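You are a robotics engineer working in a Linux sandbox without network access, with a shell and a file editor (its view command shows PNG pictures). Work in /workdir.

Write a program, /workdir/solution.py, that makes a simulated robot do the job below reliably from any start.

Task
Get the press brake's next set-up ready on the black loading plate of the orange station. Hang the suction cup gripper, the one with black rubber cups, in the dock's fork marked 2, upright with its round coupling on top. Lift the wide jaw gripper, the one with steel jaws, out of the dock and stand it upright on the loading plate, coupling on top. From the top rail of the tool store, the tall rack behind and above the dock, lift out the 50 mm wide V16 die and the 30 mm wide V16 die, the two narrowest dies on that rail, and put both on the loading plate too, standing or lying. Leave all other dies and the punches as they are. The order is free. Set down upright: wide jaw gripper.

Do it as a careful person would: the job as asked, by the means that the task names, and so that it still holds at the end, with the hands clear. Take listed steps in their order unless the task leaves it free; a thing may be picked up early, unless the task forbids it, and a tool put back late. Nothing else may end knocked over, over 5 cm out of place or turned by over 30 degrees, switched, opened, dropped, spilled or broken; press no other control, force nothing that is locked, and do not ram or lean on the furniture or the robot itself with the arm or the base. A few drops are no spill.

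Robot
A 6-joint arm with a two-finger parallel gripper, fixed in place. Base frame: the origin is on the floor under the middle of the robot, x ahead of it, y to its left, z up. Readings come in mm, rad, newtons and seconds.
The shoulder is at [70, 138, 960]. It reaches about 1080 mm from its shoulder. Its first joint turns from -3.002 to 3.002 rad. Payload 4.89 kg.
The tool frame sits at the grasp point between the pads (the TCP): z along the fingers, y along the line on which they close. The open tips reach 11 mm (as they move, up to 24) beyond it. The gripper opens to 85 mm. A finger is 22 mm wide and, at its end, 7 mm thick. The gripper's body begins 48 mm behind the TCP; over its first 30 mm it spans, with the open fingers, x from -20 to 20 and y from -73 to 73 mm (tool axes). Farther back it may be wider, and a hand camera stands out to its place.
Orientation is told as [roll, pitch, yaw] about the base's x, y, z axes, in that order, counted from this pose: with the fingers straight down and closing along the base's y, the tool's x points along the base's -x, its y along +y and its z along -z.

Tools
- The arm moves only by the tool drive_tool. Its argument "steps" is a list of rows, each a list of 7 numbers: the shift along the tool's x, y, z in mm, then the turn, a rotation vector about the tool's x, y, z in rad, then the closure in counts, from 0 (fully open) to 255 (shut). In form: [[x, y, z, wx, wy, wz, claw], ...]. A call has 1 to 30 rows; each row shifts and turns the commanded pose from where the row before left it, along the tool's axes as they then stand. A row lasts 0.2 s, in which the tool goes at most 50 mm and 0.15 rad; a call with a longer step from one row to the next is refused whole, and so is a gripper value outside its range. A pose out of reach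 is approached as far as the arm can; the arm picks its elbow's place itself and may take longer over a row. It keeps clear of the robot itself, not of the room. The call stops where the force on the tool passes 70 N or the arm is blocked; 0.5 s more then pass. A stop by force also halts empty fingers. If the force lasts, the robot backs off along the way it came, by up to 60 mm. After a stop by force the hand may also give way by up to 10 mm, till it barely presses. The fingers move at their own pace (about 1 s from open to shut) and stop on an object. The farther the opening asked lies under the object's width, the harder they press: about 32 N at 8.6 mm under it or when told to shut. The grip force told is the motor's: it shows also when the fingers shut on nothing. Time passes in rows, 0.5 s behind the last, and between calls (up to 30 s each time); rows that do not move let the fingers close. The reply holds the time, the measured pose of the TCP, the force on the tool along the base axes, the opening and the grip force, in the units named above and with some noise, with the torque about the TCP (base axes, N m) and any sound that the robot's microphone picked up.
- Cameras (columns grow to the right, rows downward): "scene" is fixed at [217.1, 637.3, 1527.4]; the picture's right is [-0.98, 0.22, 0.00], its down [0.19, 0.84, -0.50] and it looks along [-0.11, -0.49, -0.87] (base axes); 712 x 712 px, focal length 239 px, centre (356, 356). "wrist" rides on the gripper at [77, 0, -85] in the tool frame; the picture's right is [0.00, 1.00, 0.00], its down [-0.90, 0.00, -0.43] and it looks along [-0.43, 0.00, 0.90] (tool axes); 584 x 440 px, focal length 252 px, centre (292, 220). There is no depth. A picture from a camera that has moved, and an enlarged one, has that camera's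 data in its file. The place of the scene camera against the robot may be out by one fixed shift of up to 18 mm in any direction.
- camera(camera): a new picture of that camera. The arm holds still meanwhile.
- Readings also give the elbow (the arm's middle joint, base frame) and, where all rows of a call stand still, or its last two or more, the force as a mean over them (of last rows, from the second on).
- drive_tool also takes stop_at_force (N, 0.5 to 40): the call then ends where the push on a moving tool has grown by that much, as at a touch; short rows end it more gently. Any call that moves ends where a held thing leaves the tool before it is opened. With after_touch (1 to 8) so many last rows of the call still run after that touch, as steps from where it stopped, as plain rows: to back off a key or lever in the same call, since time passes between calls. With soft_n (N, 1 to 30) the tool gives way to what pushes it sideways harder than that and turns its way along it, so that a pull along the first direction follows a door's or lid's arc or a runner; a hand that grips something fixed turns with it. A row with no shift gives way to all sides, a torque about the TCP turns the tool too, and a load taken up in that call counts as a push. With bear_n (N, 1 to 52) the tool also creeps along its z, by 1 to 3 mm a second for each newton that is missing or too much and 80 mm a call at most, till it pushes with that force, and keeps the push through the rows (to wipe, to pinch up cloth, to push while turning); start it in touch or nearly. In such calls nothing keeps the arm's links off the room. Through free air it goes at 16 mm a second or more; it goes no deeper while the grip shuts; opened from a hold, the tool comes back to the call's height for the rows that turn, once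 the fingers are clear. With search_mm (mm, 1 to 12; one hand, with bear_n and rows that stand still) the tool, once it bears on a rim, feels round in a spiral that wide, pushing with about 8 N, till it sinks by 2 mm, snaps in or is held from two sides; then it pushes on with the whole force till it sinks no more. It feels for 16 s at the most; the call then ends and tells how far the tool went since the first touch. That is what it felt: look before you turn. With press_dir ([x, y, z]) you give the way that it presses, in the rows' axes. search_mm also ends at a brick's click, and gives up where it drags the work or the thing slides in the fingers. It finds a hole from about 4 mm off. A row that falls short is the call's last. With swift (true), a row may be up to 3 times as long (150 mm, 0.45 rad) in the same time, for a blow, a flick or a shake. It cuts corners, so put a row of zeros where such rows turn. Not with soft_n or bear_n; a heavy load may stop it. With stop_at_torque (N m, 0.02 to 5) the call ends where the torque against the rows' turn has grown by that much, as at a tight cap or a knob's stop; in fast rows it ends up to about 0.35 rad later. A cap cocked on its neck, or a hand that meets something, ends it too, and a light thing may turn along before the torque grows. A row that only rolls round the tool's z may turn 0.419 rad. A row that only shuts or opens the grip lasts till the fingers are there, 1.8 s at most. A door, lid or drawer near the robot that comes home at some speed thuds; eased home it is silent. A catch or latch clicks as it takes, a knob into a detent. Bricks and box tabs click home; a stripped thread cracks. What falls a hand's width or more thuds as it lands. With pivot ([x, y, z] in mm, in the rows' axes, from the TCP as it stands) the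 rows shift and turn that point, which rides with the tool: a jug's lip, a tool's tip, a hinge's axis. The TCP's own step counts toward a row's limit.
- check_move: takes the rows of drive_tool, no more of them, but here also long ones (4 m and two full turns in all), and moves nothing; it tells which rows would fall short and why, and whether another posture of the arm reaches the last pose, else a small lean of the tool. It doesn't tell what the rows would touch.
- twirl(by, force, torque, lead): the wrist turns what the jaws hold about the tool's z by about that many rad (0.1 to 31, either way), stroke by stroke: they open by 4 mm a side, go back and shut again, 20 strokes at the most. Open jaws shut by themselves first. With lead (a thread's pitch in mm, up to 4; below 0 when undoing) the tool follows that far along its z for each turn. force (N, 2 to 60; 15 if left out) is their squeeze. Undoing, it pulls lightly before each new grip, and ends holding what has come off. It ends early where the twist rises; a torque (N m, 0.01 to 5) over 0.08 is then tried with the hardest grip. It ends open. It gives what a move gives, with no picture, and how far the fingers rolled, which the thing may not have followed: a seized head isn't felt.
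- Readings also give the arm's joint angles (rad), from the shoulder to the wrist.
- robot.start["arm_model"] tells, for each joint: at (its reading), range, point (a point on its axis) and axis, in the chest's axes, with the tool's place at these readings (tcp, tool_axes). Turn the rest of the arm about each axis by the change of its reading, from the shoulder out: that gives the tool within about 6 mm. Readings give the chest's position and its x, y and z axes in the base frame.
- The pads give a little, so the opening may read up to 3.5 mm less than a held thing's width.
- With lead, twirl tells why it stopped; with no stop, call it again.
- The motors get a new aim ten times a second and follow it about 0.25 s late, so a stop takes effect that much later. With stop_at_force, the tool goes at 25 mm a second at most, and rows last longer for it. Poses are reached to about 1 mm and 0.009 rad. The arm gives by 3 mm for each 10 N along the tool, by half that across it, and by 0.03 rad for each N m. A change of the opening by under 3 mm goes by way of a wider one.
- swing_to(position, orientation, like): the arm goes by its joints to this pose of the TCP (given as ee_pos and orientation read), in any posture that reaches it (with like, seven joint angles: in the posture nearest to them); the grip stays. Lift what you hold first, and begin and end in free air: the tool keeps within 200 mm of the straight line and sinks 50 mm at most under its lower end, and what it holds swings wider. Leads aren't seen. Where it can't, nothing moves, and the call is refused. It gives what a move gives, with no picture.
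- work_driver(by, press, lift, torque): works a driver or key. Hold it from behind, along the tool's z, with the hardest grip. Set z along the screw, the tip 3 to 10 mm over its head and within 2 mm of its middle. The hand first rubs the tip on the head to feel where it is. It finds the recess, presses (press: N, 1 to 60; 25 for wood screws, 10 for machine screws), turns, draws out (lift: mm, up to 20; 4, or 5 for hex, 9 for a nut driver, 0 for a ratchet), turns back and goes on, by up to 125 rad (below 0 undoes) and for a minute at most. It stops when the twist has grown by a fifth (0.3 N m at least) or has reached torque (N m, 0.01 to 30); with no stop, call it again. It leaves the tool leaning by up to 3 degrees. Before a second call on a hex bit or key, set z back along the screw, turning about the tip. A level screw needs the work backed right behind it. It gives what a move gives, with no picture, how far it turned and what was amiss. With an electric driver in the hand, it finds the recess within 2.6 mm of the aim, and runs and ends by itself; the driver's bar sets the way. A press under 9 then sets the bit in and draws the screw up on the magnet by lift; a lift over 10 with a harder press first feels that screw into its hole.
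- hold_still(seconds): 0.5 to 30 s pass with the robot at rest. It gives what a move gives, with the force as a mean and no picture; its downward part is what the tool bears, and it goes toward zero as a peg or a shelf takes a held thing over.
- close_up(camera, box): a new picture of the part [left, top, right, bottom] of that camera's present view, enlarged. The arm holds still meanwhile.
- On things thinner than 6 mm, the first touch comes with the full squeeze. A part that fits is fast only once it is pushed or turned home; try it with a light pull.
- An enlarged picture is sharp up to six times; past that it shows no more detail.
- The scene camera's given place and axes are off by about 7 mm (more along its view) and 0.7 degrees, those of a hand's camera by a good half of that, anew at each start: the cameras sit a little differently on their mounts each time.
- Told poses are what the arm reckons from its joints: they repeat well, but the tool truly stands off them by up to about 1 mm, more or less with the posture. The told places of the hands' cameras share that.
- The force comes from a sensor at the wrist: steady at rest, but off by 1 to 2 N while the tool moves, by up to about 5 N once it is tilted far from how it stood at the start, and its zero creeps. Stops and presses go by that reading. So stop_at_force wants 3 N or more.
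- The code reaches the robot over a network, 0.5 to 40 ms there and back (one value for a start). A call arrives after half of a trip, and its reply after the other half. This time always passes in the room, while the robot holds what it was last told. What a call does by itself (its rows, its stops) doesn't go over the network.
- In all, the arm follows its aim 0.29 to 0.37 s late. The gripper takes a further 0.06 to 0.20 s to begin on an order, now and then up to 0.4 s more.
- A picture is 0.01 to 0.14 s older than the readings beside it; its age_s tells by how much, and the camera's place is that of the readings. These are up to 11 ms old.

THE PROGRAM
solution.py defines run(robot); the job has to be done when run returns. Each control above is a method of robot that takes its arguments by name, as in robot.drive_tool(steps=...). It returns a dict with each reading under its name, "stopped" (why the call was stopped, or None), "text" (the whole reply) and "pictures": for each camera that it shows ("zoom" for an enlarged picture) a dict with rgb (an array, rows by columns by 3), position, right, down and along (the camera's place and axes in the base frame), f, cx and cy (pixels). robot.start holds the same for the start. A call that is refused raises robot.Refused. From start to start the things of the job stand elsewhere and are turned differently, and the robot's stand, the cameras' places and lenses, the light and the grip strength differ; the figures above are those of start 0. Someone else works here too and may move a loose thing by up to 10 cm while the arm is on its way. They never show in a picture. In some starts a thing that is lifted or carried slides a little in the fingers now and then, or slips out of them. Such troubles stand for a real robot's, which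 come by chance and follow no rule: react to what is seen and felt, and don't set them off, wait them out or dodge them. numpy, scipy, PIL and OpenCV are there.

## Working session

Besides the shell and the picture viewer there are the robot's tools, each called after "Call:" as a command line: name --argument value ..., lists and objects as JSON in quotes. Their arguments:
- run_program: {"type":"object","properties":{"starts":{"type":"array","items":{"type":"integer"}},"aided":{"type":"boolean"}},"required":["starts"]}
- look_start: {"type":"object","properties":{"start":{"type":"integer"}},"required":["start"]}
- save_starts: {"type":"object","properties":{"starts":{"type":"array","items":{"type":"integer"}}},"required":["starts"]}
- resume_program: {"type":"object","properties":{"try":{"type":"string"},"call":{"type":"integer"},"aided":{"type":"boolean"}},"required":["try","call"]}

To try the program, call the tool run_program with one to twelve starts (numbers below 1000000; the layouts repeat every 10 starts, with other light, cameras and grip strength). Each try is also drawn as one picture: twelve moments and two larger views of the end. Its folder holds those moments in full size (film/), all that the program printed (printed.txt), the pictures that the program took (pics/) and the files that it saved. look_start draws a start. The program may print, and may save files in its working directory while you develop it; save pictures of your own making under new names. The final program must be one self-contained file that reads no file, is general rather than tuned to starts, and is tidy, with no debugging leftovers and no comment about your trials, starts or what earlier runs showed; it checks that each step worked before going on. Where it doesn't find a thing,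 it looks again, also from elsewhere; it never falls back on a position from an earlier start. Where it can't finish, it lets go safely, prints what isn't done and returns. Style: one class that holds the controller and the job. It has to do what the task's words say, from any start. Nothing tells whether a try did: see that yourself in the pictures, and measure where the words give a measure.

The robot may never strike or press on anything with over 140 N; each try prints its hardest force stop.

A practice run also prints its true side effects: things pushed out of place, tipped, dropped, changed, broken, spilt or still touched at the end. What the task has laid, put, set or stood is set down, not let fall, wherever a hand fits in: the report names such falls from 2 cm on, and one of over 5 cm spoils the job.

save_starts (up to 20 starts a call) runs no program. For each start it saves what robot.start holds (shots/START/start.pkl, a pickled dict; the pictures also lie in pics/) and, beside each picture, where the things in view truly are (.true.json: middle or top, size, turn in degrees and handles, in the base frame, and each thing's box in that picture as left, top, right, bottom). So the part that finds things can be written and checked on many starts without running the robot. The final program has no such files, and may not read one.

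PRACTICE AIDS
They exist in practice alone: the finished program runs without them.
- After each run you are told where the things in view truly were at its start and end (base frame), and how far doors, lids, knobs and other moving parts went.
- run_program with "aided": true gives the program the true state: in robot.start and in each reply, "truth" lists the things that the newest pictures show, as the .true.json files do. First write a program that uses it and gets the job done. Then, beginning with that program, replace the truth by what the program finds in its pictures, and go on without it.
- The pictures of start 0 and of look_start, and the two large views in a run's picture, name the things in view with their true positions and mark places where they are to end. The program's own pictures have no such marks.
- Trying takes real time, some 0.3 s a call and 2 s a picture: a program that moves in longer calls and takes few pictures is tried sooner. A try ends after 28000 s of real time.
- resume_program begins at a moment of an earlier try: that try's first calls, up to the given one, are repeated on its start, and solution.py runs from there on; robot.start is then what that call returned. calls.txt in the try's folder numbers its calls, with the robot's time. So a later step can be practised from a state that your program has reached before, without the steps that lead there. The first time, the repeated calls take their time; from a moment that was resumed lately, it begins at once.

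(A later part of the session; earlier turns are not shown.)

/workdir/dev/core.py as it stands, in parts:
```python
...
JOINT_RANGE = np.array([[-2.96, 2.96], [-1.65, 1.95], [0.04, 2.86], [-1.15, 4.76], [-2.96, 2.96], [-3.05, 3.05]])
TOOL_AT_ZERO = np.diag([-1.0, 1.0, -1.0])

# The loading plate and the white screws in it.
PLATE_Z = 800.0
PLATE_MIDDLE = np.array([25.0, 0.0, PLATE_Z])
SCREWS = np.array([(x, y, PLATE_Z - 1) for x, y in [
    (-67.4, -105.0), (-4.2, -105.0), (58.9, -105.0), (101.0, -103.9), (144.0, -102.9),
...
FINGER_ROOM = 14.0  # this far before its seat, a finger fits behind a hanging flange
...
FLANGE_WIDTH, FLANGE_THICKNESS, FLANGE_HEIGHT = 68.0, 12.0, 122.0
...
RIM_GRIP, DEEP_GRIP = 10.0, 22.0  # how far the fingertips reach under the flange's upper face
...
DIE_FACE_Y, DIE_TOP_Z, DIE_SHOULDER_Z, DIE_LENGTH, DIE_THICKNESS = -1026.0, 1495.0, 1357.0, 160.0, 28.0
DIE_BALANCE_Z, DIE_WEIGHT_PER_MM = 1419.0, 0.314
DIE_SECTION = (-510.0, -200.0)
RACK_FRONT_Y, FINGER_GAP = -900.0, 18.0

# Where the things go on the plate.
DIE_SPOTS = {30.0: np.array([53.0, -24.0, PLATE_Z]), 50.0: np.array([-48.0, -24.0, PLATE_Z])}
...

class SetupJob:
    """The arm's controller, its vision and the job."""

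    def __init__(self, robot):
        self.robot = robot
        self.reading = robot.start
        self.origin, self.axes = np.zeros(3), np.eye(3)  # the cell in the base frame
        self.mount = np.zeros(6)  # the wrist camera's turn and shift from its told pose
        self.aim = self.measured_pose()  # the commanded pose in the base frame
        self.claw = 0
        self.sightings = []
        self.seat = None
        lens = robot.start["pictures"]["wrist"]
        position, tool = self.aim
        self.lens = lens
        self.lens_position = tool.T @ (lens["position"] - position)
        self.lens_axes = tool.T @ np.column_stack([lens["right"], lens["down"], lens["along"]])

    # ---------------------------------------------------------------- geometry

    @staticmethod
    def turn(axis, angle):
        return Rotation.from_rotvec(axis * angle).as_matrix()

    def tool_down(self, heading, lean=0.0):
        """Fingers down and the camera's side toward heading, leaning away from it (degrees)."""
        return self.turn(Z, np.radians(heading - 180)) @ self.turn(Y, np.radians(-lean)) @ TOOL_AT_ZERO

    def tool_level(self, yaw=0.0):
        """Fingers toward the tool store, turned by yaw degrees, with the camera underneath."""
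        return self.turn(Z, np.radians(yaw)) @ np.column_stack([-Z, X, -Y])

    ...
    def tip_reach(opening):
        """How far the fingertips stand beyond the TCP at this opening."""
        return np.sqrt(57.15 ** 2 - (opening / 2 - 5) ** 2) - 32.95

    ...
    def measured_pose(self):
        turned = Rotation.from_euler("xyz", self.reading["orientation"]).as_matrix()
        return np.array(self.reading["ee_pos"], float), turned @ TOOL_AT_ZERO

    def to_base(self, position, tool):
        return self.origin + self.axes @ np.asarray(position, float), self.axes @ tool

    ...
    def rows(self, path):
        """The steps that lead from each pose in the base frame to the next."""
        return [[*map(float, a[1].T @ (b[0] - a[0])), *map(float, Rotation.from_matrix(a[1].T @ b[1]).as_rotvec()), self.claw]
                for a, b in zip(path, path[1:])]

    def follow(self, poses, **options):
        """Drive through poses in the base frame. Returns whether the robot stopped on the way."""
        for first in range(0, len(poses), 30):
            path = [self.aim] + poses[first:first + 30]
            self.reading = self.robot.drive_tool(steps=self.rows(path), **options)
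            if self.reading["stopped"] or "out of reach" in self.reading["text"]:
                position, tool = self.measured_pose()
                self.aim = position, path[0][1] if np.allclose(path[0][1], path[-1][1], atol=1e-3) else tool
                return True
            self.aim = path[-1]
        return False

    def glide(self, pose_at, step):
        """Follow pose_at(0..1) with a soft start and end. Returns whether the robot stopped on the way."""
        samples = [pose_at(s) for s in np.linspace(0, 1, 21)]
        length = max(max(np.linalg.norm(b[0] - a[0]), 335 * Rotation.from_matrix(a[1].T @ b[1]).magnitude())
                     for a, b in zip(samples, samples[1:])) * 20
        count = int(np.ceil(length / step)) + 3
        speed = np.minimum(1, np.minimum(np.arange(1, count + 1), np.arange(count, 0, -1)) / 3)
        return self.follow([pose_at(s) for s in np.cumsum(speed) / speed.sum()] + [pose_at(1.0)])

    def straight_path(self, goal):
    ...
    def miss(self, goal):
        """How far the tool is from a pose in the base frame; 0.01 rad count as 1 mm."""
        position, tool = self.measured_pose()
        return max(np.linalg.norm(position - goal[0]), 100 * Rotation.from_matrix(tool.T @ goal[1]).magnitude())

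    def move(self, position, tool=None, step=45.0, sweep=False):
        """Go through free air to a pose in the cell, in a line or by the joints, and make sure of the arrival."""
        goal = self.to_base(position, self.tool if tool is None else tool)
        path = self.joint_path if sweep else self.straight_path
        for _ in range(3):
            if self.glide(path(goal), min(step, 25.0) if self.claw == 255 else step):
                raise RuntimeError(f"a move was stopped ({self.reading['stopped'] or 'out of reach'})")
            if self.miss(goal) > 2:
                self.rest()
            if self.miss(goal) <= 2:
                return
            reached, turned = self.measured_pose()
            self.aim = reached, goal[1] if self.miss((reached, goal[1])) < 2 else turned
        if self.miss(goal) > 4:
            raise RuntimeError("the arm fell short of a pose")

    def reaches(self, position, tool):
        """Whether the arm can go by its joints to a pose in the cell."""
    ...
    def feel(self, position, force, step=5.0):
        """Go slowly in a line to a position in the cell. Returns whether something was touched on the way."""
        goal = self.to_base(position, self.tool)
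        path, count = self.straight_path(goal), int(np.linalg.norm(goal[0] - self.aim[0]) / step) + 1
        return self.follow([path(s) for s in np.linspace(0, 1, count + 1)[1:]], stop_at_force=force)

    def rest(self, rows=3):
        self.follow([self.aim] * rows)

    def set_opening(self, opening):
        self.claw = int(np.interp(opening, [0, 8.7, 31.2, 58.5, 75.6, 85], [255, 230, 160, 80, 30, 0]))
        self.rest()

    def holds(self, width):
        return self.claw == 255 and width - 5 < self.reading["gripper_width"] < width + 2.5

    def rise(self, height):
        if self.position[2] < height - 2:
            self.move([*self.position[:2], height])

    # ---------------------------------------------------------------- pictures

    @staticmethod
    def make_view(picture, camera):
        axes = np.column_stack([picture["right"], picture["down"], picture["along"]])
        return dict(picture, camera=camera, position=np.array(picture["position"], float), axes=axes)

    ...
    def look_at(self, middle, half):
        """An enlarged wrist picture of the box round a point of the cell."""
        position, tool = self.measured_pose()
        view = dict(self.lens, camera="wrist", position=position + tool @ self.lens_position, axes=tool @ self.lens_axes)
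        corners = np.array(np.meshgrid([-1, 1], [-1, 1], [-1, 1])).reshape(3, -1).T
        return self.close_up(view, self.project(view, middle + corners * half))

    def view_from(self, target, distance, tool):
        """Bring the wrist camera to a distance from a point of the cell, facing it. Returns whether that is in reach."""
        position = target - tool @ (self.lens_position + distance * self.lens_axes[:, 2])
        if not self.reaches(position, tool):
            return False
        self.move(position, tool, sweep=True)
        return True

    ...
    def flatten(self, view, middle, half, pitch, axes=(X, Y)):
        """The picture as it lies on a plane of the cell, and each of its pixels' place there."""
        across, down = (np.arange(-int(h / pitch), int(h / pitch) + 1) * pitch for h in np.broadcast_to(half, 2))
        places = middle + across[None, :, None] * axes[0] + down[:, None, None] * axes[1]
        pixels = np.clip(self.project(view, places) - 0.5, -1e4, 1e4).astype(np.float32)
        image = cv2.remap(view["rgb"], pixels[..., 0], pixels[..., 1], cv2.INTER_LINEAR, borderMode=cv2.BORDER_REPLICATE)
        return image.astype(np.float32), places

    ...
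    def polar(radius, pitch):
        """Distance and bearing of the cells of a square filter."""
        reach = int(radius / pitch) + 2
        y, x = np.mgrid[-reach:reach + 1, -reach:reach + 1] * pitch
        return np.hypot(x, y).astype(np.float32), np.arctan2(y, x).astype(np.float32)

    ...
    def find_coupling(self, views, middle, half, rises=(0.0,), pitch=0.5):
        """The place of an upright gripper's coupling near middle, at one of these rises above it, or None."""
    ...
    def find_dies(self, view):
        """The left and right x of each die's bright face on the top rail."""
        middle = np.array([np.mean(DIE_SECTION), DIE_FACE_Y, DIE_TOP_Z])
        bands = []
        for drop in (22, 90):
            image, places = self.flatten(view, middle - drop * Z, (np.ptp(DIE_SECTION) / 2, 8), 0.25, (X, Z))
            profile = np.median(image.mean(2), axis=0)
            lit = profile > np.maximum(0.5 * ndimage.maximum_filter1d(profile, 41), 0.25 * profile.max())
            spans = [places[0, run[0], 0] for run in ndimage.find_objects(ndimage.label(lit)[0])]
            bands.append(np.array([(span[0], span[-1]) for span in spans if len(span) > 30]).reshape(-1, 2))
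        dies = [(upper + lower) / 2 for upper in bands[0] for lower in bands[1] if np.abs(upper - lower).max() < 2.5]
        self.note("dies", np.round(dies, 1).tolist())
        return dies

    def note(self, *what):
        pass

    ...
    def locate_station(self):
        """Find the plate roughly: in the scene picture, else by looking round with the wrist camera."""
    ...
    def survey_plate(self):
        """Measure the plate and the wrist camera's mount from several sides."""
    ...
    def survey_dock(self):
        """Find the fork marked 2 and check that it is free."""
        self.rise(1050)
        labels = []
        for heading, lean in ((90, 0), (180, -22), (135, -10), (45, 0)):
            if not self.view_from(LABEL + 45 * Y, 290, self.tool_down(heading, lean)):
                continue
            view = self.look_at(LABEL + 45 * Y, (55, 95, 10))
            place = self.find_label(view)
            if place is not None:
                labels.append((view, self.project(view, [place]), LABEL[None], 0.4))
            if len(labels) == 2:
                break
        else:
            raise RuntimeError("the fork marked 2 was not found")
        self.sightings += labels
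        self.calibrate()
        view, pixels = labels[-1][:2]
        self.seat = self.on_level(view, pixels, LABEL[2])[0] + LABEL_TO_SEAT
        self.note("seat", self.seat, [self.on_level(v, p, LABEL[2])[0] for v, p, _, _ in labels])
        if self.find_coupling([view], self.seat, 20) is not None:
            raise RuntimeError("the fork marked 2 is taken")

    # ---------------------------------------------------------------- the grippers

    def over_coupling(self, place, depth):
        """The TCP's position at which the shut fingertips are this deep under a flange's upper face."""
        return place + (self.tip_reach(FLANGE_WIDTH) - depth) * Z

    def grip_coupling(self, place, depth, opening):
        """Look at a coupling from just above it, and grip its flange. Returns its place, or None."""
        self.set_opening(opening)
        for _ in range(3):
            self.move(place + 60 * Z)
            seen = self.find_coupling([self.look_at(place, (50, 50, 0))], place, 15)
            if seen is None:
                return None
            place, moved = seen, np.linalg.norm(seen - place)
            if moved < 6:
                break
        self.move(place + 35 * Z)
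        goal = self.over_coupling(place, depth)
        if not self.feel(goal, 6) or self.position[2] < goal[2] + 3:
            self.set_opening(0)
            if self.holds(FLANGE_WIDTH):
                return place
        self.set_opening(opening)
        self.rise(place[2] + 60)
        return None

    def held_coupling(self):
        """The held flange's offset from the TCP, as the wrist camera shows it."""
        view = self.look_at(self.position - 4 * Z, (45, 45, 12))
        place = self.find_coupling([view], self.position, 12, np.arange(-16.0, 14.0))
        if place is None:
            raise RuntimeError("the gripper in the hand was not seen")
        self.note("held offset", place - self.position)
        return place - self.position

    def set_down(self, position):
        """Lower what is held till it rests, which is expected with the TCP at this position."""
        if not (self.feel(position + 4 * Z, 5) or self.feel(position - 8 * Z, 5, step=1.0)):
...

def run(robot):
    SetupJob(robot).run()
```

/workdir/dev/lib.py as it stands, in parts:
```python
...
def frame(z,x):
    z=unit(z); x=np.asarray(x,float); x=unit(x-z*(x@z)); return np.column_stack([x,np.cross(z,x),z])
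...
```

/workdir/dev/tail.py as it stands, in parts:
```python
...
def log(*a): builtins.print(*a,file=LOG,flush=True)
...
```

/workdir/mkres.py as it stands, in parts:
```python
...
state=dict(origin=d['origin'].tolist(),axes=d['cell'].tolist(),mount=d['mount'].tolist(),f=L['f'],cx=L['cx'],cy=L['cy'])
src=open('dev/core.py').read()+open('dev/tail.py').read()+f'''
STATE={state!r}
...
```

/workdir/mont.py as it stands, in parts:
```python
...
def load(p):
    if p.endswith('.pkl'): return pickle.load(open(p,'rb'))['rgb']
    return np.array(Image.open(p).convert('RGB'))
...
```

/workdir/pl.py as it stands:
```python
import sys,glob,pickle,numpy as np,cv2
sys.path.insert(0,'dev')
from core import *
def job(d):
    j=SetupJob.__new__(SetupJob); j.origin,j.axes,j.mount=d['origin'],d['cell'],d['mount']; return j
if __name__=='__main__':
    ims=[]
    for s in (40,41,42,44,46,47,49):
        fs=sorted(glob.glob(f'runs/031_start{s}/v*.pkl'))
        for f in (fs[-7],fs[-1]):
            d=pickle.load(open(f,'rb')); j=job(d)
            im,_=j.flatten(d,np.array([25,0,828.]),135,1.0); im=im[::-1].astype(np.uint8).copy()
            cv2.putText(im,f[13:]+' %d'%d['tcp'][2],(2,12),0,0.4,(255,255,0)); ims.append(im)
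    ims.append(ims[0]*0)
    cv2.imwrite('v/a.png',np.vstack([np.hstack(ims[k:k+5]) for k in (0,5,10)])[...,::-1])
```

View /workdir/v/a.png

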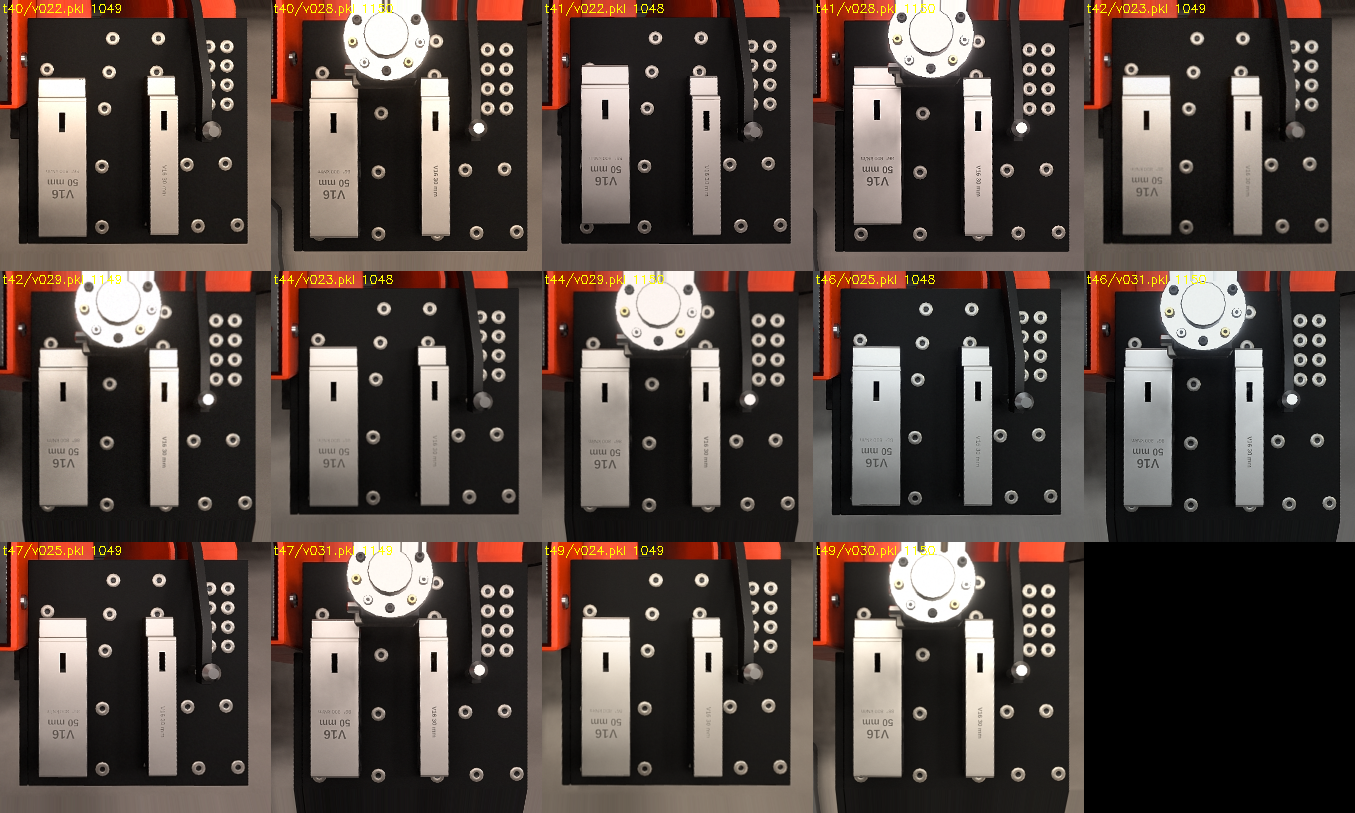

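```bash
cd /workdir; cp dev/core.py dev/core_v2.py; python3 - <<'EOF'
s=open('dev/core.py').read()
def rep(a,b):
    global s
    assert s.count(a)==1,(a,s.count(a))
    s=s.replace(a,b)
def between(a,b,new):
    global s
    i=s.index(a); k=s.index(b,i); s=s[:i]+new+s[k:]
rep('''TOOL_AT_ZERO = np.diag([-1.0, 1.0, -1.0])
''','''TOOL_AT_ZERO = np.diag([-1.0, 1.0, -1.0])
FINGER_WIDTH, FINGER_THICKNESS, SHUT = 22.0, 7.0, 255
''')
rep('''PLATE_MIDDLE = np.array([25.0, 0.0, PLATE_Z])
''','''PLATE_MIDDLE, PLATE_HALF = np.array([25.0, 0.0, PLATE_Z]), 120.0
LOADING_AREA_HALF = np.array([75.0, 110.0])
CLEAR_Z = 1050.0  # the empty hand passes over the station and the dock at this height
''')
between("# Where the things go on the plate.","class SetupJob",'''# Where the things go on the plate, and a place just off its open side.
DIE_SPOTS = {30.0: np.array([53.0, -30.0, PLATE_Z]), 50.0: np.array([-48.0, -30.0, PLATE_Z])}
GRIPPER_SPOT = np.array([7.0, 80.0, PLATE_Z + FLANGE_HEIGHT])
PLATE_GATE = np.array([7.0, -130.0, PLATE_Z + FLANGE_HEIGHT])


''')
rep('''        self.sightings = []
        self.seat = None
''','''        self.trail = []  # the poses passed since the thing in the hand was gripped
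        self.sightings = []
        self.seat = None  # where a flange hangs in fork 2
        self.dock_lean = 0.0
''')
between("    def tool_level(self","    @staticmethod\n    def tip_reach",'''    def tool_level(self, slant=0.0, dip=0.0):
        """Fingers toward the tool store with the camera underneath, turned left by slant and down by dip (degrees)."""
        return self.turn(Z, np.radians(-slant)) @ self.turn(X, np.radians(dip)) @ np.column_stack([-Z, X, -Y])

''')
between("    def follow(self","    def glide",'''    def follow(self, poses, **options):
        """Drive through poses in the base frame. Returns whether the robot stopped on the way."""
        for first in range(0, len(poses), 30):
            path = [self.aim] + poses[first:first + 30]
            self.reading = self.robot.drive_tool(steps=self.rows(path), **options)
            stopped = bool(self.reading["stopped"]) or "out of reach" in self.reading["text"]
            if stopped:
                position, tool = self.measured_pose()
                path = path[:np.argmin([self.miss(pose) for pose in path]) + 1]
                path.append((position, path[-1][1] if self.miss((position, path[-1][1])) < 3 else tool))
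            self.aim = path[-1]
            if self.trail and not self.holding:
                self.trail = []
                raise RuntimeError("the held thing slipped out of the fingers")
            if self.trail:
                self.trail += path
            if stopped:
                return True
        return False

''')
rep("min(step, 25.0) if self.claw == 255 else step","min(step, 25.0) if self.holding else step")
between("    def set_opening(self","    def rise(self",'''    def set_opening(self, opening):
        self.claw = int(np.interp(opening, [0, 8.7, 31.2, 58.5, 75.6, 85], [SHUT, 230, 160, 80, 30, 0]))
        self.trail = []
        self.rest()

    @property
    def holding(self):
        return self.claw == SHUT and self.reading["gripper_width"] > 20

    def grip(self, width):
        """Shut the fingers. Returns whether they hold something of this width."""
        self.set_opening(0)
        if width - 5 < self.reading["gripper_width"] < width + 2.5:
            self.trail = [self.aim]
        return bool(self.trail)

''')
rep('''        dies = [(upper + lower) / 2 for upper''','''        dies = [(upper + lower) / 2 + [-DIE_BEVEL, DIE_BEVEL] for upper''')
rep('''DIE_BALANCE_Z, DIE_WEIGHT_PER_MM = 1419.0, 0.314''','''DIE_BALANCE_Z, DIE_WEIGHT_PER_MM, DIE_BEVEL = 1419.0, 0.314, 1.0''')
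rep('''"""The left and right x of each die's bright face on the top rail."""''','''"""The left and right x of each die on the top rail, by its bright face."""''')
rep('''    def note(self, *what):
''','''    def find_lying_die(self, view, width):
        """The middle and the heading (degrees) of a die that lies on the plate as a bright bar, or None."""
        best, found = 0.0, None
        for heading in range(0, 180, 3):
            along, across = self.turn(Z, np.radians(heading))[:, :2].T
            image, places = self.flatten(view, PLATE_MIDDLE + DIE_THICKNESS * Z, 200, 1.0, (along, across))
            strips = cv2.blur(image.min(2), (int(DIE_LENGTH) // 3, 5))
            light, dark = [], []
            for third in np.array([-1, 0, 1]) * int(DIE_LENGTH) // 3:
                light += [np.roll(strips, (side * int(width / 2 - 5), third), (0, 1)) for side in (-1, 0, 1)]
                dark += [np.roll(strips, (side * int(width / 2 + 6), third), (0, 1)) for side in (-1, 1)]
            score = (np.min(light, 0) + np.mean(light, 0)) / 2 - np.mean(dark, 0)
            score[(np.min(light, 0) < 1.5 * np.mean(dark, 0)) | (np.abs(places - PLATE_MIDDLE)[..., :2].max(2) > PLATE_HALF)] = 0
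            if score.max() > best:
                best, found = score.max(), (places[np.unravel_index(score.argmax(), score.shape)], heading)
        self.note("lying", width, best, found)
        return found if best > 30 else None

    def search(self, target, half, sides, find):
        """Look down at a place from one side after the other. Returns what find makes of a picture, or None."""
        self.rise(CLEAR_Z)
        for heading, lean in sides:
            if self.view_from(target, 300, self.tool_down(heading, lean)):
                found = find(self.look_at(target, half))
                if found is not None:
                    return found
        return None

    def note(self, *what):
''')
rep('''        self.rise(1050)
        labels = []''','''        self.rise(CLEAR_Z)
        labels = []''')
between('''            raise RuntimeError("the fork marked 2 is taken")''',"def run(robot)",'''            raise RuntimeError("the fork marked 2 is taken")
        for self.dock_lean in (0.0, -6.0, 6.0, -12.0, 12.0):
            if self.reaches(self.seat - 10 * Y, self.tool_down(180, self.dock_lean)):
                return
        raise RuntimeError("the fork marked 2 is out of reach")

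    # ---------------------------------------------------------------- the grippers

    def search_standing(self):
        """The coupling of a gripper that stands on the plate, or None."""
        level = PLATE_MIDDLE + FLANGE_HEIGHT * Z
        return self.search(level, (160, 160, 0), ((240, -10), (300, -10), (200, -5)),
                           lambda view: self.find_coupling([view], level, 140, pitch=0.8))

    def search_hanging(self, middle, half):
        """The coupling of a gripper that hangs in the dock near middle, or None."""
        return self.search(middle, (half + 45, 75, 0), ((160, -10), (110, -5), (180, -22)),
                           lambda view: self.find_coupling([view], middle, (half, 35)))

    def over_coupling(self, place, depth):
        """The TCP's position at which the shut fingertips are this deep under a flange's upper face."""
        return place + (self.tip_reach(FLANGE_WIDTH) + abs(self.tool[2, 0]) * FINGER_WIDTH / 2 - depth) * Z

    def grip_coupling(self, place, depth, opening):
        """Look at a coupling from just above it, and grip its flange. Returns its place, or None."""
        self.set_opening(opening)
        for _ in range(3):
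            self.move(place + 60 * Z)
            seen = self.find_coupling([self.look_at(place, (50, 50, 0))], place, 15)
            if seen is None:
                return None
            place, moved = seen, np.linalg.norm(seen - place)
            if moved < 6:
                break
        self.move(place + 35 * Z)
        goal = self.over_coupling(place, depth)
        self.feel(goal, 6)
        if self.position[2] < goal[2] + 3 and self.grip(FLANGE_WIDTH):
            return place
        self.set_opening(opening)
        self.rise(place[2] + 60)
        return None

    def held_coupling(self):
        """The held flange's offset from the TCP, as the wrist camera shows it."""
        for _ in range(2):
            view = self.look_at(self.position - 4 * Z, (45, 45, 12))
            place = self.find_coupling([view], self.position, 12, np.arange(-16.0, 14.0))
            if place is not None:
                self.note("held offset", place - self.position)
                return place - self.position
            self.move(self.position + 30 * Z)
        raise RuntimeError("the gripper in the hand was not seen")

    def set_down(self, position):
        """Lower the held gripper till it rests, which is expected with the TCP at this position."""
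        if not (self.feel(position + 4 * Z, 5) or self.feel(position - 8 * Z, 5, step=1.0)):
            raise RuntimeError("the held gripper found no support")
        self.note("set down", self.position - position)
        if self.position[2] > position[2] + 18:
            raise RuntimeError("the held gripper met something on its way down")

    def lift_from_plate(self, heading, lean, height):
        """Grip the gripper that stands on the plate and lift it by this height."""
        for _ in range(3):
            place = self.search_standing()
            if place is None:
                raise RuntimeError("no gripper was found standing on the plate")
            self.move(place + 100 * Z, self.tool_down(heading, lean), sweep=True)
            if self.grip_coupling(place, DEEP_GRIP, 85) is not None:
                beside_feeler = place[0] > 60 and place[1] > -20
                self.feel(self.position + max(height, 60 * beside_feeler) * Z, 35)
                return
        raise RuntimeError("the gripper on the plate could not be gripped")

    def shift_in_fork(self, place, goal):
        """Move a hanging gripper along its fork, holding the flange by its rim above the prongs."""
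        self.move(place + 100 * Z, self.tool_down(180, self.dock_lean), sweep=True)
        place = self.grip_coupling(place, RIM_GRIP, 77)
        if place is None:
            raise RuntimeError("the hanging gripper could not be gripped")
        self.feel(self.over_coupling(place, RIM_GRIP) + 5 * Z, 35, step=2)
        self.feel(self.over_coupling(goal, RIM_GRIP) + 5 * Z, 10, step=2)
        self.set_down(self.over_coupling(goal, RIM_GRIP))
        self.set_opening(77)
        self.rise(goal[2] + 60)

    def put_in_fork(self):
        """Bring the held gripper low over the plate to fork 2, and hang it as far in as the fingers allow."""
        front, parked = self.seat + 95 * Y, self.seat + FINGER_ROOM * Y
        height = self.position[2]
        self.move([*PLATE_GATE[:2], height])
        self.move([*front[:2], height], self.tool_down(180, self.dock_lean), sweep=True)
        for _ in range(3):
            self.move(front + 20 * Z)
            offset = self.held_coupling()
            entry = front - 15 * Y + 6 * Z - offset
            self.move(entry)
            self.feel(parked + 6 * Z - offset, 8)
            if self.position[1] + offset[1] < parked[1] + 4:
                self.set_down(parked - offset)
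                self.set_opening(76)
                self.rise(parked[2] + 60)
                return parked
            self.feel(entry, 20)
        raise RuntimeError("the suction cup gripper did not go into the fork")

    def hang_suction_gripper(self):
        """Returns whether the suction cup gripper hangs in fork 2; if it does not, works on that."""
        place = self.search_hanging(self.seat, 15)
        if place is not None and np.linalg.norm(place - self.seat) < 5:
            return True
        if place is None:
            self.lift_from_plate(240, self.dock_lean, 25)
            place = self.put_in_fork()
        self.shift_in_fork(place, self.seat)
        return False

    def take_from_dock(self):
        """Draw the wide jaw gripper out of its fork and bring it to the plate's open side."""
        place = self.search_hanging(self.seat + 140 * X, 60)
        if place is None:
            raise RuntimeError("the wide jaw gripper was not found in the dock")
        parked = np.array([place[0], self.seat[1] + FINGER_ROOM, place[2]])
        self.shift_in_fork(place, parked)
        place = self.grip_coupling(parked, DEEP_GRIP, 76)
        if place is None:
            raise RuntimeError("the wide jaw gripper could not be gripped")
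        lifted = self.over_coupling(place, DEEP_GRIP) + 5 * Z
        self.feel(lifted, 35, step=2)
        if self.feel(lifted + 80 * Y, 10):
            raise RuntimeError("the wide jaw gripper did not come out of its fork")
        self.move(self.position + 40 * Y + 60 * Z)
        self.rise(PLATE_GATE[2] + 55)
        self.move(PLATE_GATE + 55 * Z, self.tool_down(270, self.dock_lean), sweep=True)

    def stand_wide_jaw_gripper(self):
        """Returns whether the wide jaw gripper stands on the loading area; if it does not, works on that."""
        place = self.search_standing()
        if place is not None and (np.abs(place[:2]) < LOADING_AREA_HALF - 20).all():
            return True
        if place is None:
            self.take_from_dock()
        else:
            self.lift_from_plate(270, 0, 60)
        self.move(GRIPPER_SPOT + 50 * Z)
        offset = self.held_coupling()
        self.move(GRIPPER_SPOT + 35 * Z - offset)
        self.set_down(GRIPPER_SPOT - offset)
        self.set_opening(85)
        self.move(self.position + 70 * Z, step=15)
        return False

    # ---------------------------------------------------------------- the dies

    def go_to_rack_hub(self):
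        self.move([-250, -660, 1250], self.tool_down(95), sweep=True)

    def survey_rail(self, widths):
        """Look at the top rail from before it. Returns the left and right x of its dies, with one of these widths among them."""
        for x in (-385, -420, -350):
            for slant in (0, 30, 40):
                if self.reaches([x, RACK_FRONT_Y, 1460], self.tool_level(slant)):
                    self.move([x, RACK_FRONT_Y, 1460], self.tool_level(slant), sweep=True)
                    dies = self.find_dies(self.look_at([np.mean(DIE_SECTION), DIE_FACE_Y, DIE_TOP_Z - 60], (165, 0, 70)))
                    if any(abs(right - left - width) < 3 for left, right in dies[:-1] for width in widths):
                        return dies
                    break
        raise RuntimeError("the dies were not found on the top rail")

    def die_grasp(self, width, middle, slant):
        """The pose and the opening to grip a die at its balance point: by its sides or, at a slant, by two opposite edges."""
        tool = self.tool_level(slant)
        back_edge = np.array([width, -DIE_THICKNESS, 0]) / 2 @ tool
        opening = 2 * back_edge[1]
        depth = abs(back_edge[2]) + (6 if slant else 0) - self.tip_reach(opening)
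        return np.array([middle, DIE_FACE_Y - DIE_THICKNESS / 2, DIE_BALANCE_Z]) + depth * tool[:, 2], tool, opening

    def plan_grip(self, dies, width):
        """How to get at a die: its index, the hand's slant and how far it must first go left. None if there is no way."""
        index = next((k for k, (left, right) in enumerate(dies[:-1]) if abs(right - left - width) < 3), None)
        if index is None:
            return None
        diagonal = np.degrees(np.arctan2(DIE_THICKNESS, width))
        for slant in (0.0, diagonal, diagonal + 6):
            lack = max(FINGER_GAP, 2 * slant + 4) - (dies[index + 1][0] - dies[index][1])
            shift = lack + 4 if lack > 0 else 0.0
            taken = sum(right - left + FINGER_GAP for left, right in dies[:index]) + FINGER_GAP
            position, tool, _ = self.die_grasp(width, np.mean(dies[index]) - shift, slant)
            if dies[index][0] - shift - taken > DIE_SECTION[0] - 8 and self.reaches(position - 5 * X, tool):
                return index, slant, shift
        return None

    def push_die(self, edge, gap, distance):
        """Push a die to the left by its right edge. A close neighbour is first rocked back a little, which bares that edge."""
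        low = DIE_SHOULDER_Z + 38
        height = low if gap > 2 * FINGER_THICKNESS else low + 32
        for slant in (0, 24, 30, 36, 42, 48):
            tool, opening = self.tool_level(slant, 8), 45.0 if slant else 76.0
            tip = tool @ [0, opening / 2, self.tip_reach(opening)]
            start = np.array([edge + 3.5, DIE_FACE_Y, height]) - tip
            inside = start - (11 - FINGER_THICKNESS * np.sin(np.radians(slant))) * Y
            end = np.array([inside[0] - min(distance, 30 if slant else 60) - 6, inside[1], low - tip[2]])
            if self.reaches(end - 5 * X, tool):
                break
        else:
            raise RuntimeError("the die is out of reach")
        self.note("push", edge, gap, distance, slant)
        self.set_opening(opening)
        self.move(start + 16 * Y - 45 * tool[:, 2], tool, sweep=True)
        self.move(start + 16 * Y, step=20)
        for position in (inside, inside - min(12, distance) * X, end):
            if self.feel(position, 35, step=1.0):
                break
        self.feel(self.position + 5 * X, 20, step=2)
        self.feel(self.position + 20 * Y, 20)
        self.move(self.position - 50 * tool[:, 2], step=20)

    def lift_die(self, edge, room):
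        """Tip the gripped die over its left shoulder, so that it leans on the lower finger, and lift it off the rail."""
        grasp, tool = self.position, self.tool
        pivot = np.array([edge, grasp[1], DIE_SHOULDER_Z])
        lean = np.arcsin(np.clip((room - 15) / (DIE_TOP_Z - DIE_SHOULDER_Z), 0, 0.57))
        turns = [self.turn(Y, -angle) for angle in np.linspace(0, lean, int(lean / 0.03) + 1)]
        path = [(pivot + turn @ (grasp - pivot), turn @ tool) for turn in turns]
        path += [(path[-1][0] + rise * Z, path[-1][1]) for rise in np.linspace(0, 36, 13)[1:]]
        if self.follow([self.to_base(*pose) for pose in path[1:]], stop_at_force=30):
            raise RuntimeError("the die did not come out of the rail")
        self.move(self.position - 130 * self.tool[:, 2], step=20)

    def take_die(self, widths):
        """Make room round one of these dies, grip it and lift it out. Returns its width and the hand's slant."""
        for _ in range(9):
            dies = self.survey_rail(widths)
            plans = ((width, self.plan_grip(dies, width)) for width in widths)
            width, (index, slant, shift) = next((pair for pair in plans if pair[1]), (None, (None,) * 3))
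            if width is None:
                raise RuntimeError("there is no way to get at the dies")
            left, right = dies[index]
            room = left - (dies[index - 1][1] if index else DIE_SECTION[0])
            self.note("plan", width, slant, shift, room)
            if index and room - shift < FINGER_GAP - 4:
                self.push_die(left - room, room, FINGER_GAP + shift - room)
            elif shift:
                self.push_die(right, dies[index + 1][0] - right, shift)
            else:
                grasp, tool, opening = self.die_grasp(width, (left + right) / 2, slant)
                self.set_opening(opening + 9)
                self.move(grasp - 50 * tool[:, 2], tool, sweep=True)
                if not self.feel(grasp, 5) and self.grip(opening):
                    self.lift_die((left + right - width) / 2, 0 if slant else room)
                    return width, slant
                self.set_opening(opening + 9)
                self.move(self.position - 60 * tool[:, 2], step=15)
        raise RuntimeError("no die could be gripped")

    def lay_die(self, width):
        """Lower the held die till it lies flat under its own weight and a light push, and let go."""
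        self.feel([*self.position[:2], PLATE_Z + 10], DIE_WEIGHT_PER_MM * width + 4, step=2)
        self.note("die down", self.position)
        if self.position[2] > PLATE_Z + 52:
            raise RuntimeError("the die met something on its way down")
        self.set_opening(self.reading["gripper_width"] + 10)
        self.move(self.position - 50 * self.tool[:, 2], step=15)
        self.rise(CLEAR_Z)
        self.set_opening(85)

    def bring_die(self, widths):
        """Fetch one of these dies from the rail. It is carried on its side, resting on the lower finger."""
        self.rise(CLEAR_Z)
        self.go_to_rack_hub()
        width, slant = self.take_die(widths)
        spot, on_side = DIE_SPOTS[width], self.turn(Y, -np.pi / 2) @ self.tool_level()
        self.move([-290, -840, 1430], on_side)
        self.move([-250, -680, 1300], self.turn(X, np.pi / 4) @ on_side, sweep=True)
        self.move(spot + [0, -36, 300], self.turn(Y, -np.pi / 4) @ self.tool_down(90), sweep=True)
        self.move(spot + 200 * Z, self.turn(Y, np.radians(slant / 2)) @ self.tool_down(90), step=15, sweep=True)
        self.move(spot + 110 * Z, step=15)
        self.lay_die(width)

    def straighten_die(self, width, middle, heading):
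        """Move a die that lies astray on the plate to its spot."""
        self.set_opening(width + 14)
        self.move(middle + 150 * Z, self.tool_down(180 + heading), sweep=True)
        grasp = np.array([*middle[:2], PLATE_Z + 3 + self.tip_reach(width)])
        if self.feel(grasp, 5) or not self.grip(width):
            self.set_opening(width + 14)
            raise RuntimeError("the die on the plate could not be gripped")
        self.feel(grasp + 60 * Z, 35)
        self.move(DIE_SPOTS[width] + (grasp[2] + 60 - PLATE_Z) * Z, self.tool_down(270), step=15)
        self.lay_die(width)

    def load_dies(self):
        """Returns whether both dies lie at their spots; if they do not, works on that."""
        lying = {}

        def find_both(view):
            lying.update({width: found for width in DIE_SPOTS if width not in lying and (found := self.find_lying_die(view, width))})
            return lying if len(lying) == len(DIE_SPOTS) else None

        self.search(PLATE_MIDDLE + 30 * Z, (160, 160, 0), ((270, 5), (200, 0)), find_both)
        for width, (middle, heading) in lying.items():
            if (np.abs(middle - DIE_SPOTS[width])[:2] > (12, 35)).any() or abs(heading - 90) > 12:
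                self.straighten_die(width, middle, heading)
                return False
        missing = [width for width in DIE_SPOTS if width not in lying]
        if missing:
            self.bring_die(missing)
        return not missing

    # ---------------------------------------------------------------- the job

    def over_plate(self):
        return np.abs(self.position - PLATE_MIDDLE)[:2].max() < PLATE_HALF - 10 and self.tool[2, 2] < -0.9

    def let_go(self):
        """Set what is held down on the plate beneath it, or else back where it came from, and open the fingers."""
        way_back = self.trail[::-1]
        if way_back and not self.over_plate():
            self.follow(way_back, stop_at_force=30)
        if self.over_plate():
            self.feel([*self.position[:2], PLATE_Z + 15], 8, step=2)
        elif way_back and self.miss(way_back[-1]) > 15:
            raise RuntimeError("there is no safe place to let go of what is held")
        self.set_opening(self.reading["gripper_width"] + 9)

    def recover(self):
        """After trouble: let go safely and bring the open hand into free air."""
        self.rest()
        if self.holding:
            self.let_go()
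        if self.position[2] < CLEAR_Z or self.position[1] < RACK_FRONT_Y - 20:
            self.feel(self.position - 80 * self.tool[:, 2], 25)
        if self.position[2] > 1300:
            self.go_to_rack_hub()
        self.rise(CLEAR_Z)
        self.set_opening(85)

    def complete(self, step):
        """Repeat a step till it finds itself done. Returns whether it did."""
        troubles = 0
        for _ in range(8):
            try:
                if step():
                    return True
            except (RuntimeError, self.robot.Refused) as trouble:
                print(f"Trouble: {trouble}.")
                self.recover()
                troubles += 1
                if troubles == 4:
                    break
        return False

    def run(self):
        steps = {"the suction cup gripper in fork 2": self.hang_suction_gripper,
                 "the 30 mm and 50 mm dies on the plate": self.load_dies,
                 "the wide jaw gripper upright on the plate": self.stand_wide_jaw_gripper}
        clearing, *loading = steps
        done = dict.fromkeys(steps, False)
        try:
            self.locate_station()
            self.survey_plate()
            self.survey_dock()
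            done[clearing] = self.complete(steps[clearing])
            if not done[clearing] and self.search_standing() is not None:
                raise RuntimeError("the plate is not free")
            for name in loading:
                done[name] = self.complete(steps[name])
            for name in loading:
                done[name] = done[name] and self.complete(steps[name])
            self.rise(CLEAR_Z + 100)
        except (RuntimeError, self.robot.Refused) as trouble:
            print(f"Stopped: {trouble}.")
        undone = [name for name in steps if not done[name]]
        print(f"Not done: {'; '.join(undone)}." if undone else "The set-up is ready.")


''')
open('dev/core.py','w').write(s)
EOF
cat > t.py <<'EOF'
from pl import *
import time
SetupJob.note=lambda self,*w: print('  ',w[1],round(float(w[2])),None if w[3] is None else (w[3][0].round(),w[3][1]),end='')
for s in (40,41,42,44,46,47,49):
    fs=sorted(glob.glob(f'runs/031_start{s}/v*.pkl'))
    for f in (fs[2],fs[15],fs[-7],fs[-1]):
        d=pickle.load(open(f,'rb')); j=job(d); print(f[13:],end=''); t=time.time()
        for w in (30.,50.): j.find_lying_die(d,w)
        print('  %.1fs'%(time.time()-t))
EOF
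python3 t.py
```

```text
t40/v003.pkl   30.0 42 (array([105.,  72., 828.]), 93)   50.0 0 None  3.0s
t40/v016.pkl   30.0 130 (array([ 52.,   3., 828.]), 90)   50.0 29 (array([111.,  97., 828.]), 87)  3.1s
t40/v022.pkl   30.0 137 (array([ 55., -18., 828.]), 90)   50.0 127 (array([-47.,   0., 828.]), 90)  2.5s
t40/v028.pkl   30.0 152 (array([ 55., -19., 828.]), 90)   50.0 125 (array([-46., -21., 828.]), 90)  2.5s
t41/v003.pkl   30.0 32 (array([102.,  48., 828.]), 93)   50.0 0 None  2.7s
t41/v016.pkl   30.0 122 (array([ 53.,   3., 828.]), 90)   50.0 29 (array([112.,  92., 828.]), 87)  2.5s
t41/v022.pkl   30.0 125 (array([ 53., -14., 828.]), 90)   50.0 120 (array([-46.,   8., 828.]), 90)  2.6s
t41/v028.pkl   30.0 156 (array([ 56., -19., 828.]), 90)   50.0 130 (array([-47.,  -9., 828.]), 90)  2.6s
t42/v003.pkl   30.0 0 None   50.0 0 None  2.5s
t42/v016.pkl   30.0 120 (array([ 55.,   3., 828.]), 90)   50.0 28 (array([112.,  91., 828.]), 87)  2.6s
t42/v023.pkl   30.0 131 (array([ 52., -13., 828.]), 90)   50.0 120 (array([-49.,   5., 828.]), 90)  2.6s
t42/v029.pkl   30.0 158 (array([ 55., -19., 828.]), 90)   50.0 122 (array([-48., -19., 828.]), 90)  2.6s
t44/v003.pkl   30.0 38 (array([104.,  60., 828.]), 93)   50.0 0 None  2.6s
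t44/v016.pkl   30.0 129 (array([ 52.,   4., 828.]), 90)   50.0 29 (array([112.,  92., 828.]), 87)  2.7s
t44/v023.pkl   30.0 130 (array([ 52., -13., 828.]), 90)   50.0 119 (array([-49.,   4., 828.]), 90)  2.6s
t44/v029.pkl   30.0 146 (array([ 55., -19., 828.]), 90)   50.0 122 (array([-46., -20., 828.]), 90)  2.5s
t46/v003.pkl   30.0 0 None   50.0 0 None  2.5s
t46/v016.pkl   30.0 132 (array([ 56.,  -4., 828.]), 90)   50.0 32 (array([112.,  93., 828.]), 87)  2.6s
t46/v025.pkl   30.0 137 (array([ 53., -13., 828.]), 90)   50.0 126 (array([-46.,  -5., 828.]), 90)  2.6s
t46/v031.pkl   30.0 150 (array([ 54., -19., 828.]), 90)   50.0 128 (array([-45., -19., 828.]), 90)  2.6s
t47/v003.pkl   30.0 39 (array([104.,  58., 828.]), 93)   50.0 0 None  2.6s
t47/v016.pkl   30.0 141 (array([ 53.,   2., 828.]), 90)   50.0 35 (array([112.,  95., 828.]), 87)  2.7s
t47/v025.pkl   30.0 136 (array([ 51., -13., 828.]), 90)   50.0 125 (array([-49.,   2., 828.]), 90)  2.6s
t47/v031.pkl   30.0 155 (array([ 54., -18., 828.]), 90)   50.0 131 (array([-46., -19., 828.]), 90)  2.6s
t49/v003.pkl   30.0 0 None   50.0 0 None  2.5s
t49/v016.pkl   30.0 151 (array([ 57.,  -4., 828.]), 90)   50.0 38 (array([113.,  99., 828.]), 87)  2.6s
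t49/v024.pkl   30.0 142 (array([ 55., -18., 828.]), 90)   50.0 130 (array([-45.,   1., 828.]), 90)  2.5s
t49/v030.pkl   30.0 165 (array([ 55., -19., 828.]), 90)   50.0 144 (array([-47., -19., 828.]), 90)  2.5s
```

```bash
cd /workdir; python3 - <<'EOF'
s=open('dev/core.py').read()
i=s.index("    def find_lying_die"); k=s.index("    def search(self")
s=s[:i]+'''    def find_lying_die(self, view, width):
        """The middle and the heading (degrees) of a die that lies on the plate as a bright bar, or None."""
        pitch = 1.5
        image, places = self.flatten(view, PLATE_MIDDLE + DIE_THICKNESS * Z, PLATE_HALF - 3, pitch)
        tone = (46 * np.log(image.min(2) + 1)).astype(np.uint8)
        bright = cv2.threshold(tone, 0, 1, cv2.THRESH_OTSU)[1].astype(np.float32)
        distance, bearing = self.polar(DIE_LENGTH / 2 + 12, pitch)
        best, found = 0.0, None
        for heading in range(0, 180, 2):
            beyond = np.maximum(np.abs(distance * np.cos(bearing - np.radians(heading))) - DIE_LENGTH / 2,
                                np.abs(distance * np.sin(bearing - np.radians(heading))) - width / 2)
            bar, rim = beyond < -1, (beyond > 1) & (beyond < 8)
            score = cv2.filter2D(bright, -1, bar / bar.sum() - rim / rim.sum(), borderType=cv2.BORDER_CONSTANT)
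            if score.max() > best:
                best, found = score.max(), (places[np.unravel_index(score.argmax(), score.shape)], heading)
        self.note("lying", width, best, found)
        return found if best > 0.7 else None

'''+s[k:]
open('dev/core.py','w').write(s)
EOF
sed -i 's/round(float(w\[2\]))/round(float(w[2]),2)/' t.py; python3 t.py
```

```text
t40/v003.pkl   30.0 0.53 (array([128., -39., 828.]), 90)   50.0 0.73 (array([118.,  38., 828.]), 92)  0.4s
t40/v016.pkl   30.0 0.95 (array([ 54., -21., 828.]), 90)   50.0 0.55 (array([ 46., -20., 828.]), 88)  0.4s
t40/v022.pkl   30.0 0.91 (array([ 54., -21., 828.]), 90)   50.0 0.94 (array([-48., -21., 828.]), 90)  0.4s
t40/v028.pkl   30.0 0.91 (array([ 54., -22., 828.]), 90)   50.0 0.9 (array([-47., -24., 828.]), 90)  0.4s
t41/v003.pkl   30.0 0.57 (array([  64., -102.,  828.]), 0)   50.0 0.71 (array([116.,  39., 828.]), 90)  0.4s
t41/v016.pkl   30.0 0.93 (array([ 55., -20., 828.]), 90)   50.0 0.54 (array([ 48., -20., 828.]), 88)  0.4s
t41/v022.pkl   30.0 0.9 (array([ 54., -21., 828.]), 90)   50.0 0.95 (array([-47.,  -8., 828.]), 90)  0.4s
t41/v028.pkl   30.0 0.93 (array([ 55., -21., 828.]), 90)   50.0 0.87 (array([-47.,  -9., 828.]), 90)  0.4s
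t42/v003.pkl   30.0 0.45 (array([133.,  39., 828.]), 98)   50.0 0.54 (array([118.,  39., 828.]), 92)  0.4s
t42/v016.pkl   30.0 0.96 (array([ 54., -20., 828.]), 90)   50.0 0.55 (array([ 46., -20., 828.]), 88)  0.4s
t42/v023.pkl   30.0 0.91 (array([ 54., -20., 828.]), 90)   50.0 0.95 (array([-48., -20., 828.]), 90)  0.4s
t42/v029.pkl   30.0 0.93 (array([ 54., -22., 828.]), 90)   50.0 0.93 (array([-47., -21., 828.]), 90)  0.4s
t44/v003.pkl   30.0 0.47 (array([136., -39., 828.]), 84)   50.0 0.46 (array([-26.,  96., 828.]), 4)  0.4s
t44/v016.pkl   30.0 0.96 (array([ 54., -20., 828.]), 90)   50.0 0.56 (array([ 46., -18., 828.]), 88)  0.4s
t44/v023.pkl   30.0 0.9 (array([ 54., -20., 828.]), 90)   50.0 0.95 (array([-48., -20., 828.]), 90)  0.4s
t44/v029.pkl   30.0 0.93 (array([ 54., -21., 828.]), 90)   50.0 0.9 (array([-47., -22., 828.]), 90)  0.4s
t46/v003.pkl   30.0 0.5 (array([133.,  39., 828.]), 96)   50.0 0.56 (array([118.,  39., 828.]), 90)  0.4s
t46/v016.pkl   30.0 0.96 (array([ 55., -18., 828.]), 90)   50.0 0.56 (array([ 46., -18., 828.]), 90)  0.4s
t46/v025.pkl   30.0 0.9 (array([ 55., -20., 828.]), 90)   50.0 0.95 (array([-47., -20., 828.]), 90)  0.4s
t46/v031.pkl   30.0 0.92 (array([ 55., -21., 828.]), 90)   50.0 0.9 (array([-46., -22., 828.]), 90)  0.4s
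t47/v003.pkl   30.0 0.47 (array([136., -39., 828.]), 84)   50.0 0.43 (array([120.,  10., 828.]), 92)  0.4s
t47/v016.pkl   30.0 0.96 (array([ 52., -18., 828.]), 90)   50.0 0.56 (array([ 48., -16., 828.]), 86)  0.4s
t47/v025.pkl   30.0 0.92 (array([ 52., -18., 828.]), 90)   50.0 0.94 (array([-48., -21., 828.]), 90)  0.4s
t47/v031.pkl   30.0 0.91 (array([ 52., -21., 828.]), 90)   50.0 0.92 (array([-47., -22., 828.]), 90)  0.4s
t49/v003.pkl   30.0 0.51 (array([134., -39., 828.]), 84)   50.0 0.44 (array([ 66.,  92., 828.]), 0)  0.4s
t49/v016.pkl   30.0 0.95 (array([ 56., -20., 828.]), 90)   50.0 0.57 (array([ 48., -18., 828.]), 90)  0.4s
t49/v024.pkl   30.0 0.92 (array([ 55., -20., 828.]), 90)   50.0 0.95 (array([-47., -18., 828.]), 90)  0.4s
t49/v030.pkl   30.0 0.92 (array([ 56., -21., 828.]), 90)   50.0 0.9 (array([-46., -21., 828.]), 90)  0.4s
```

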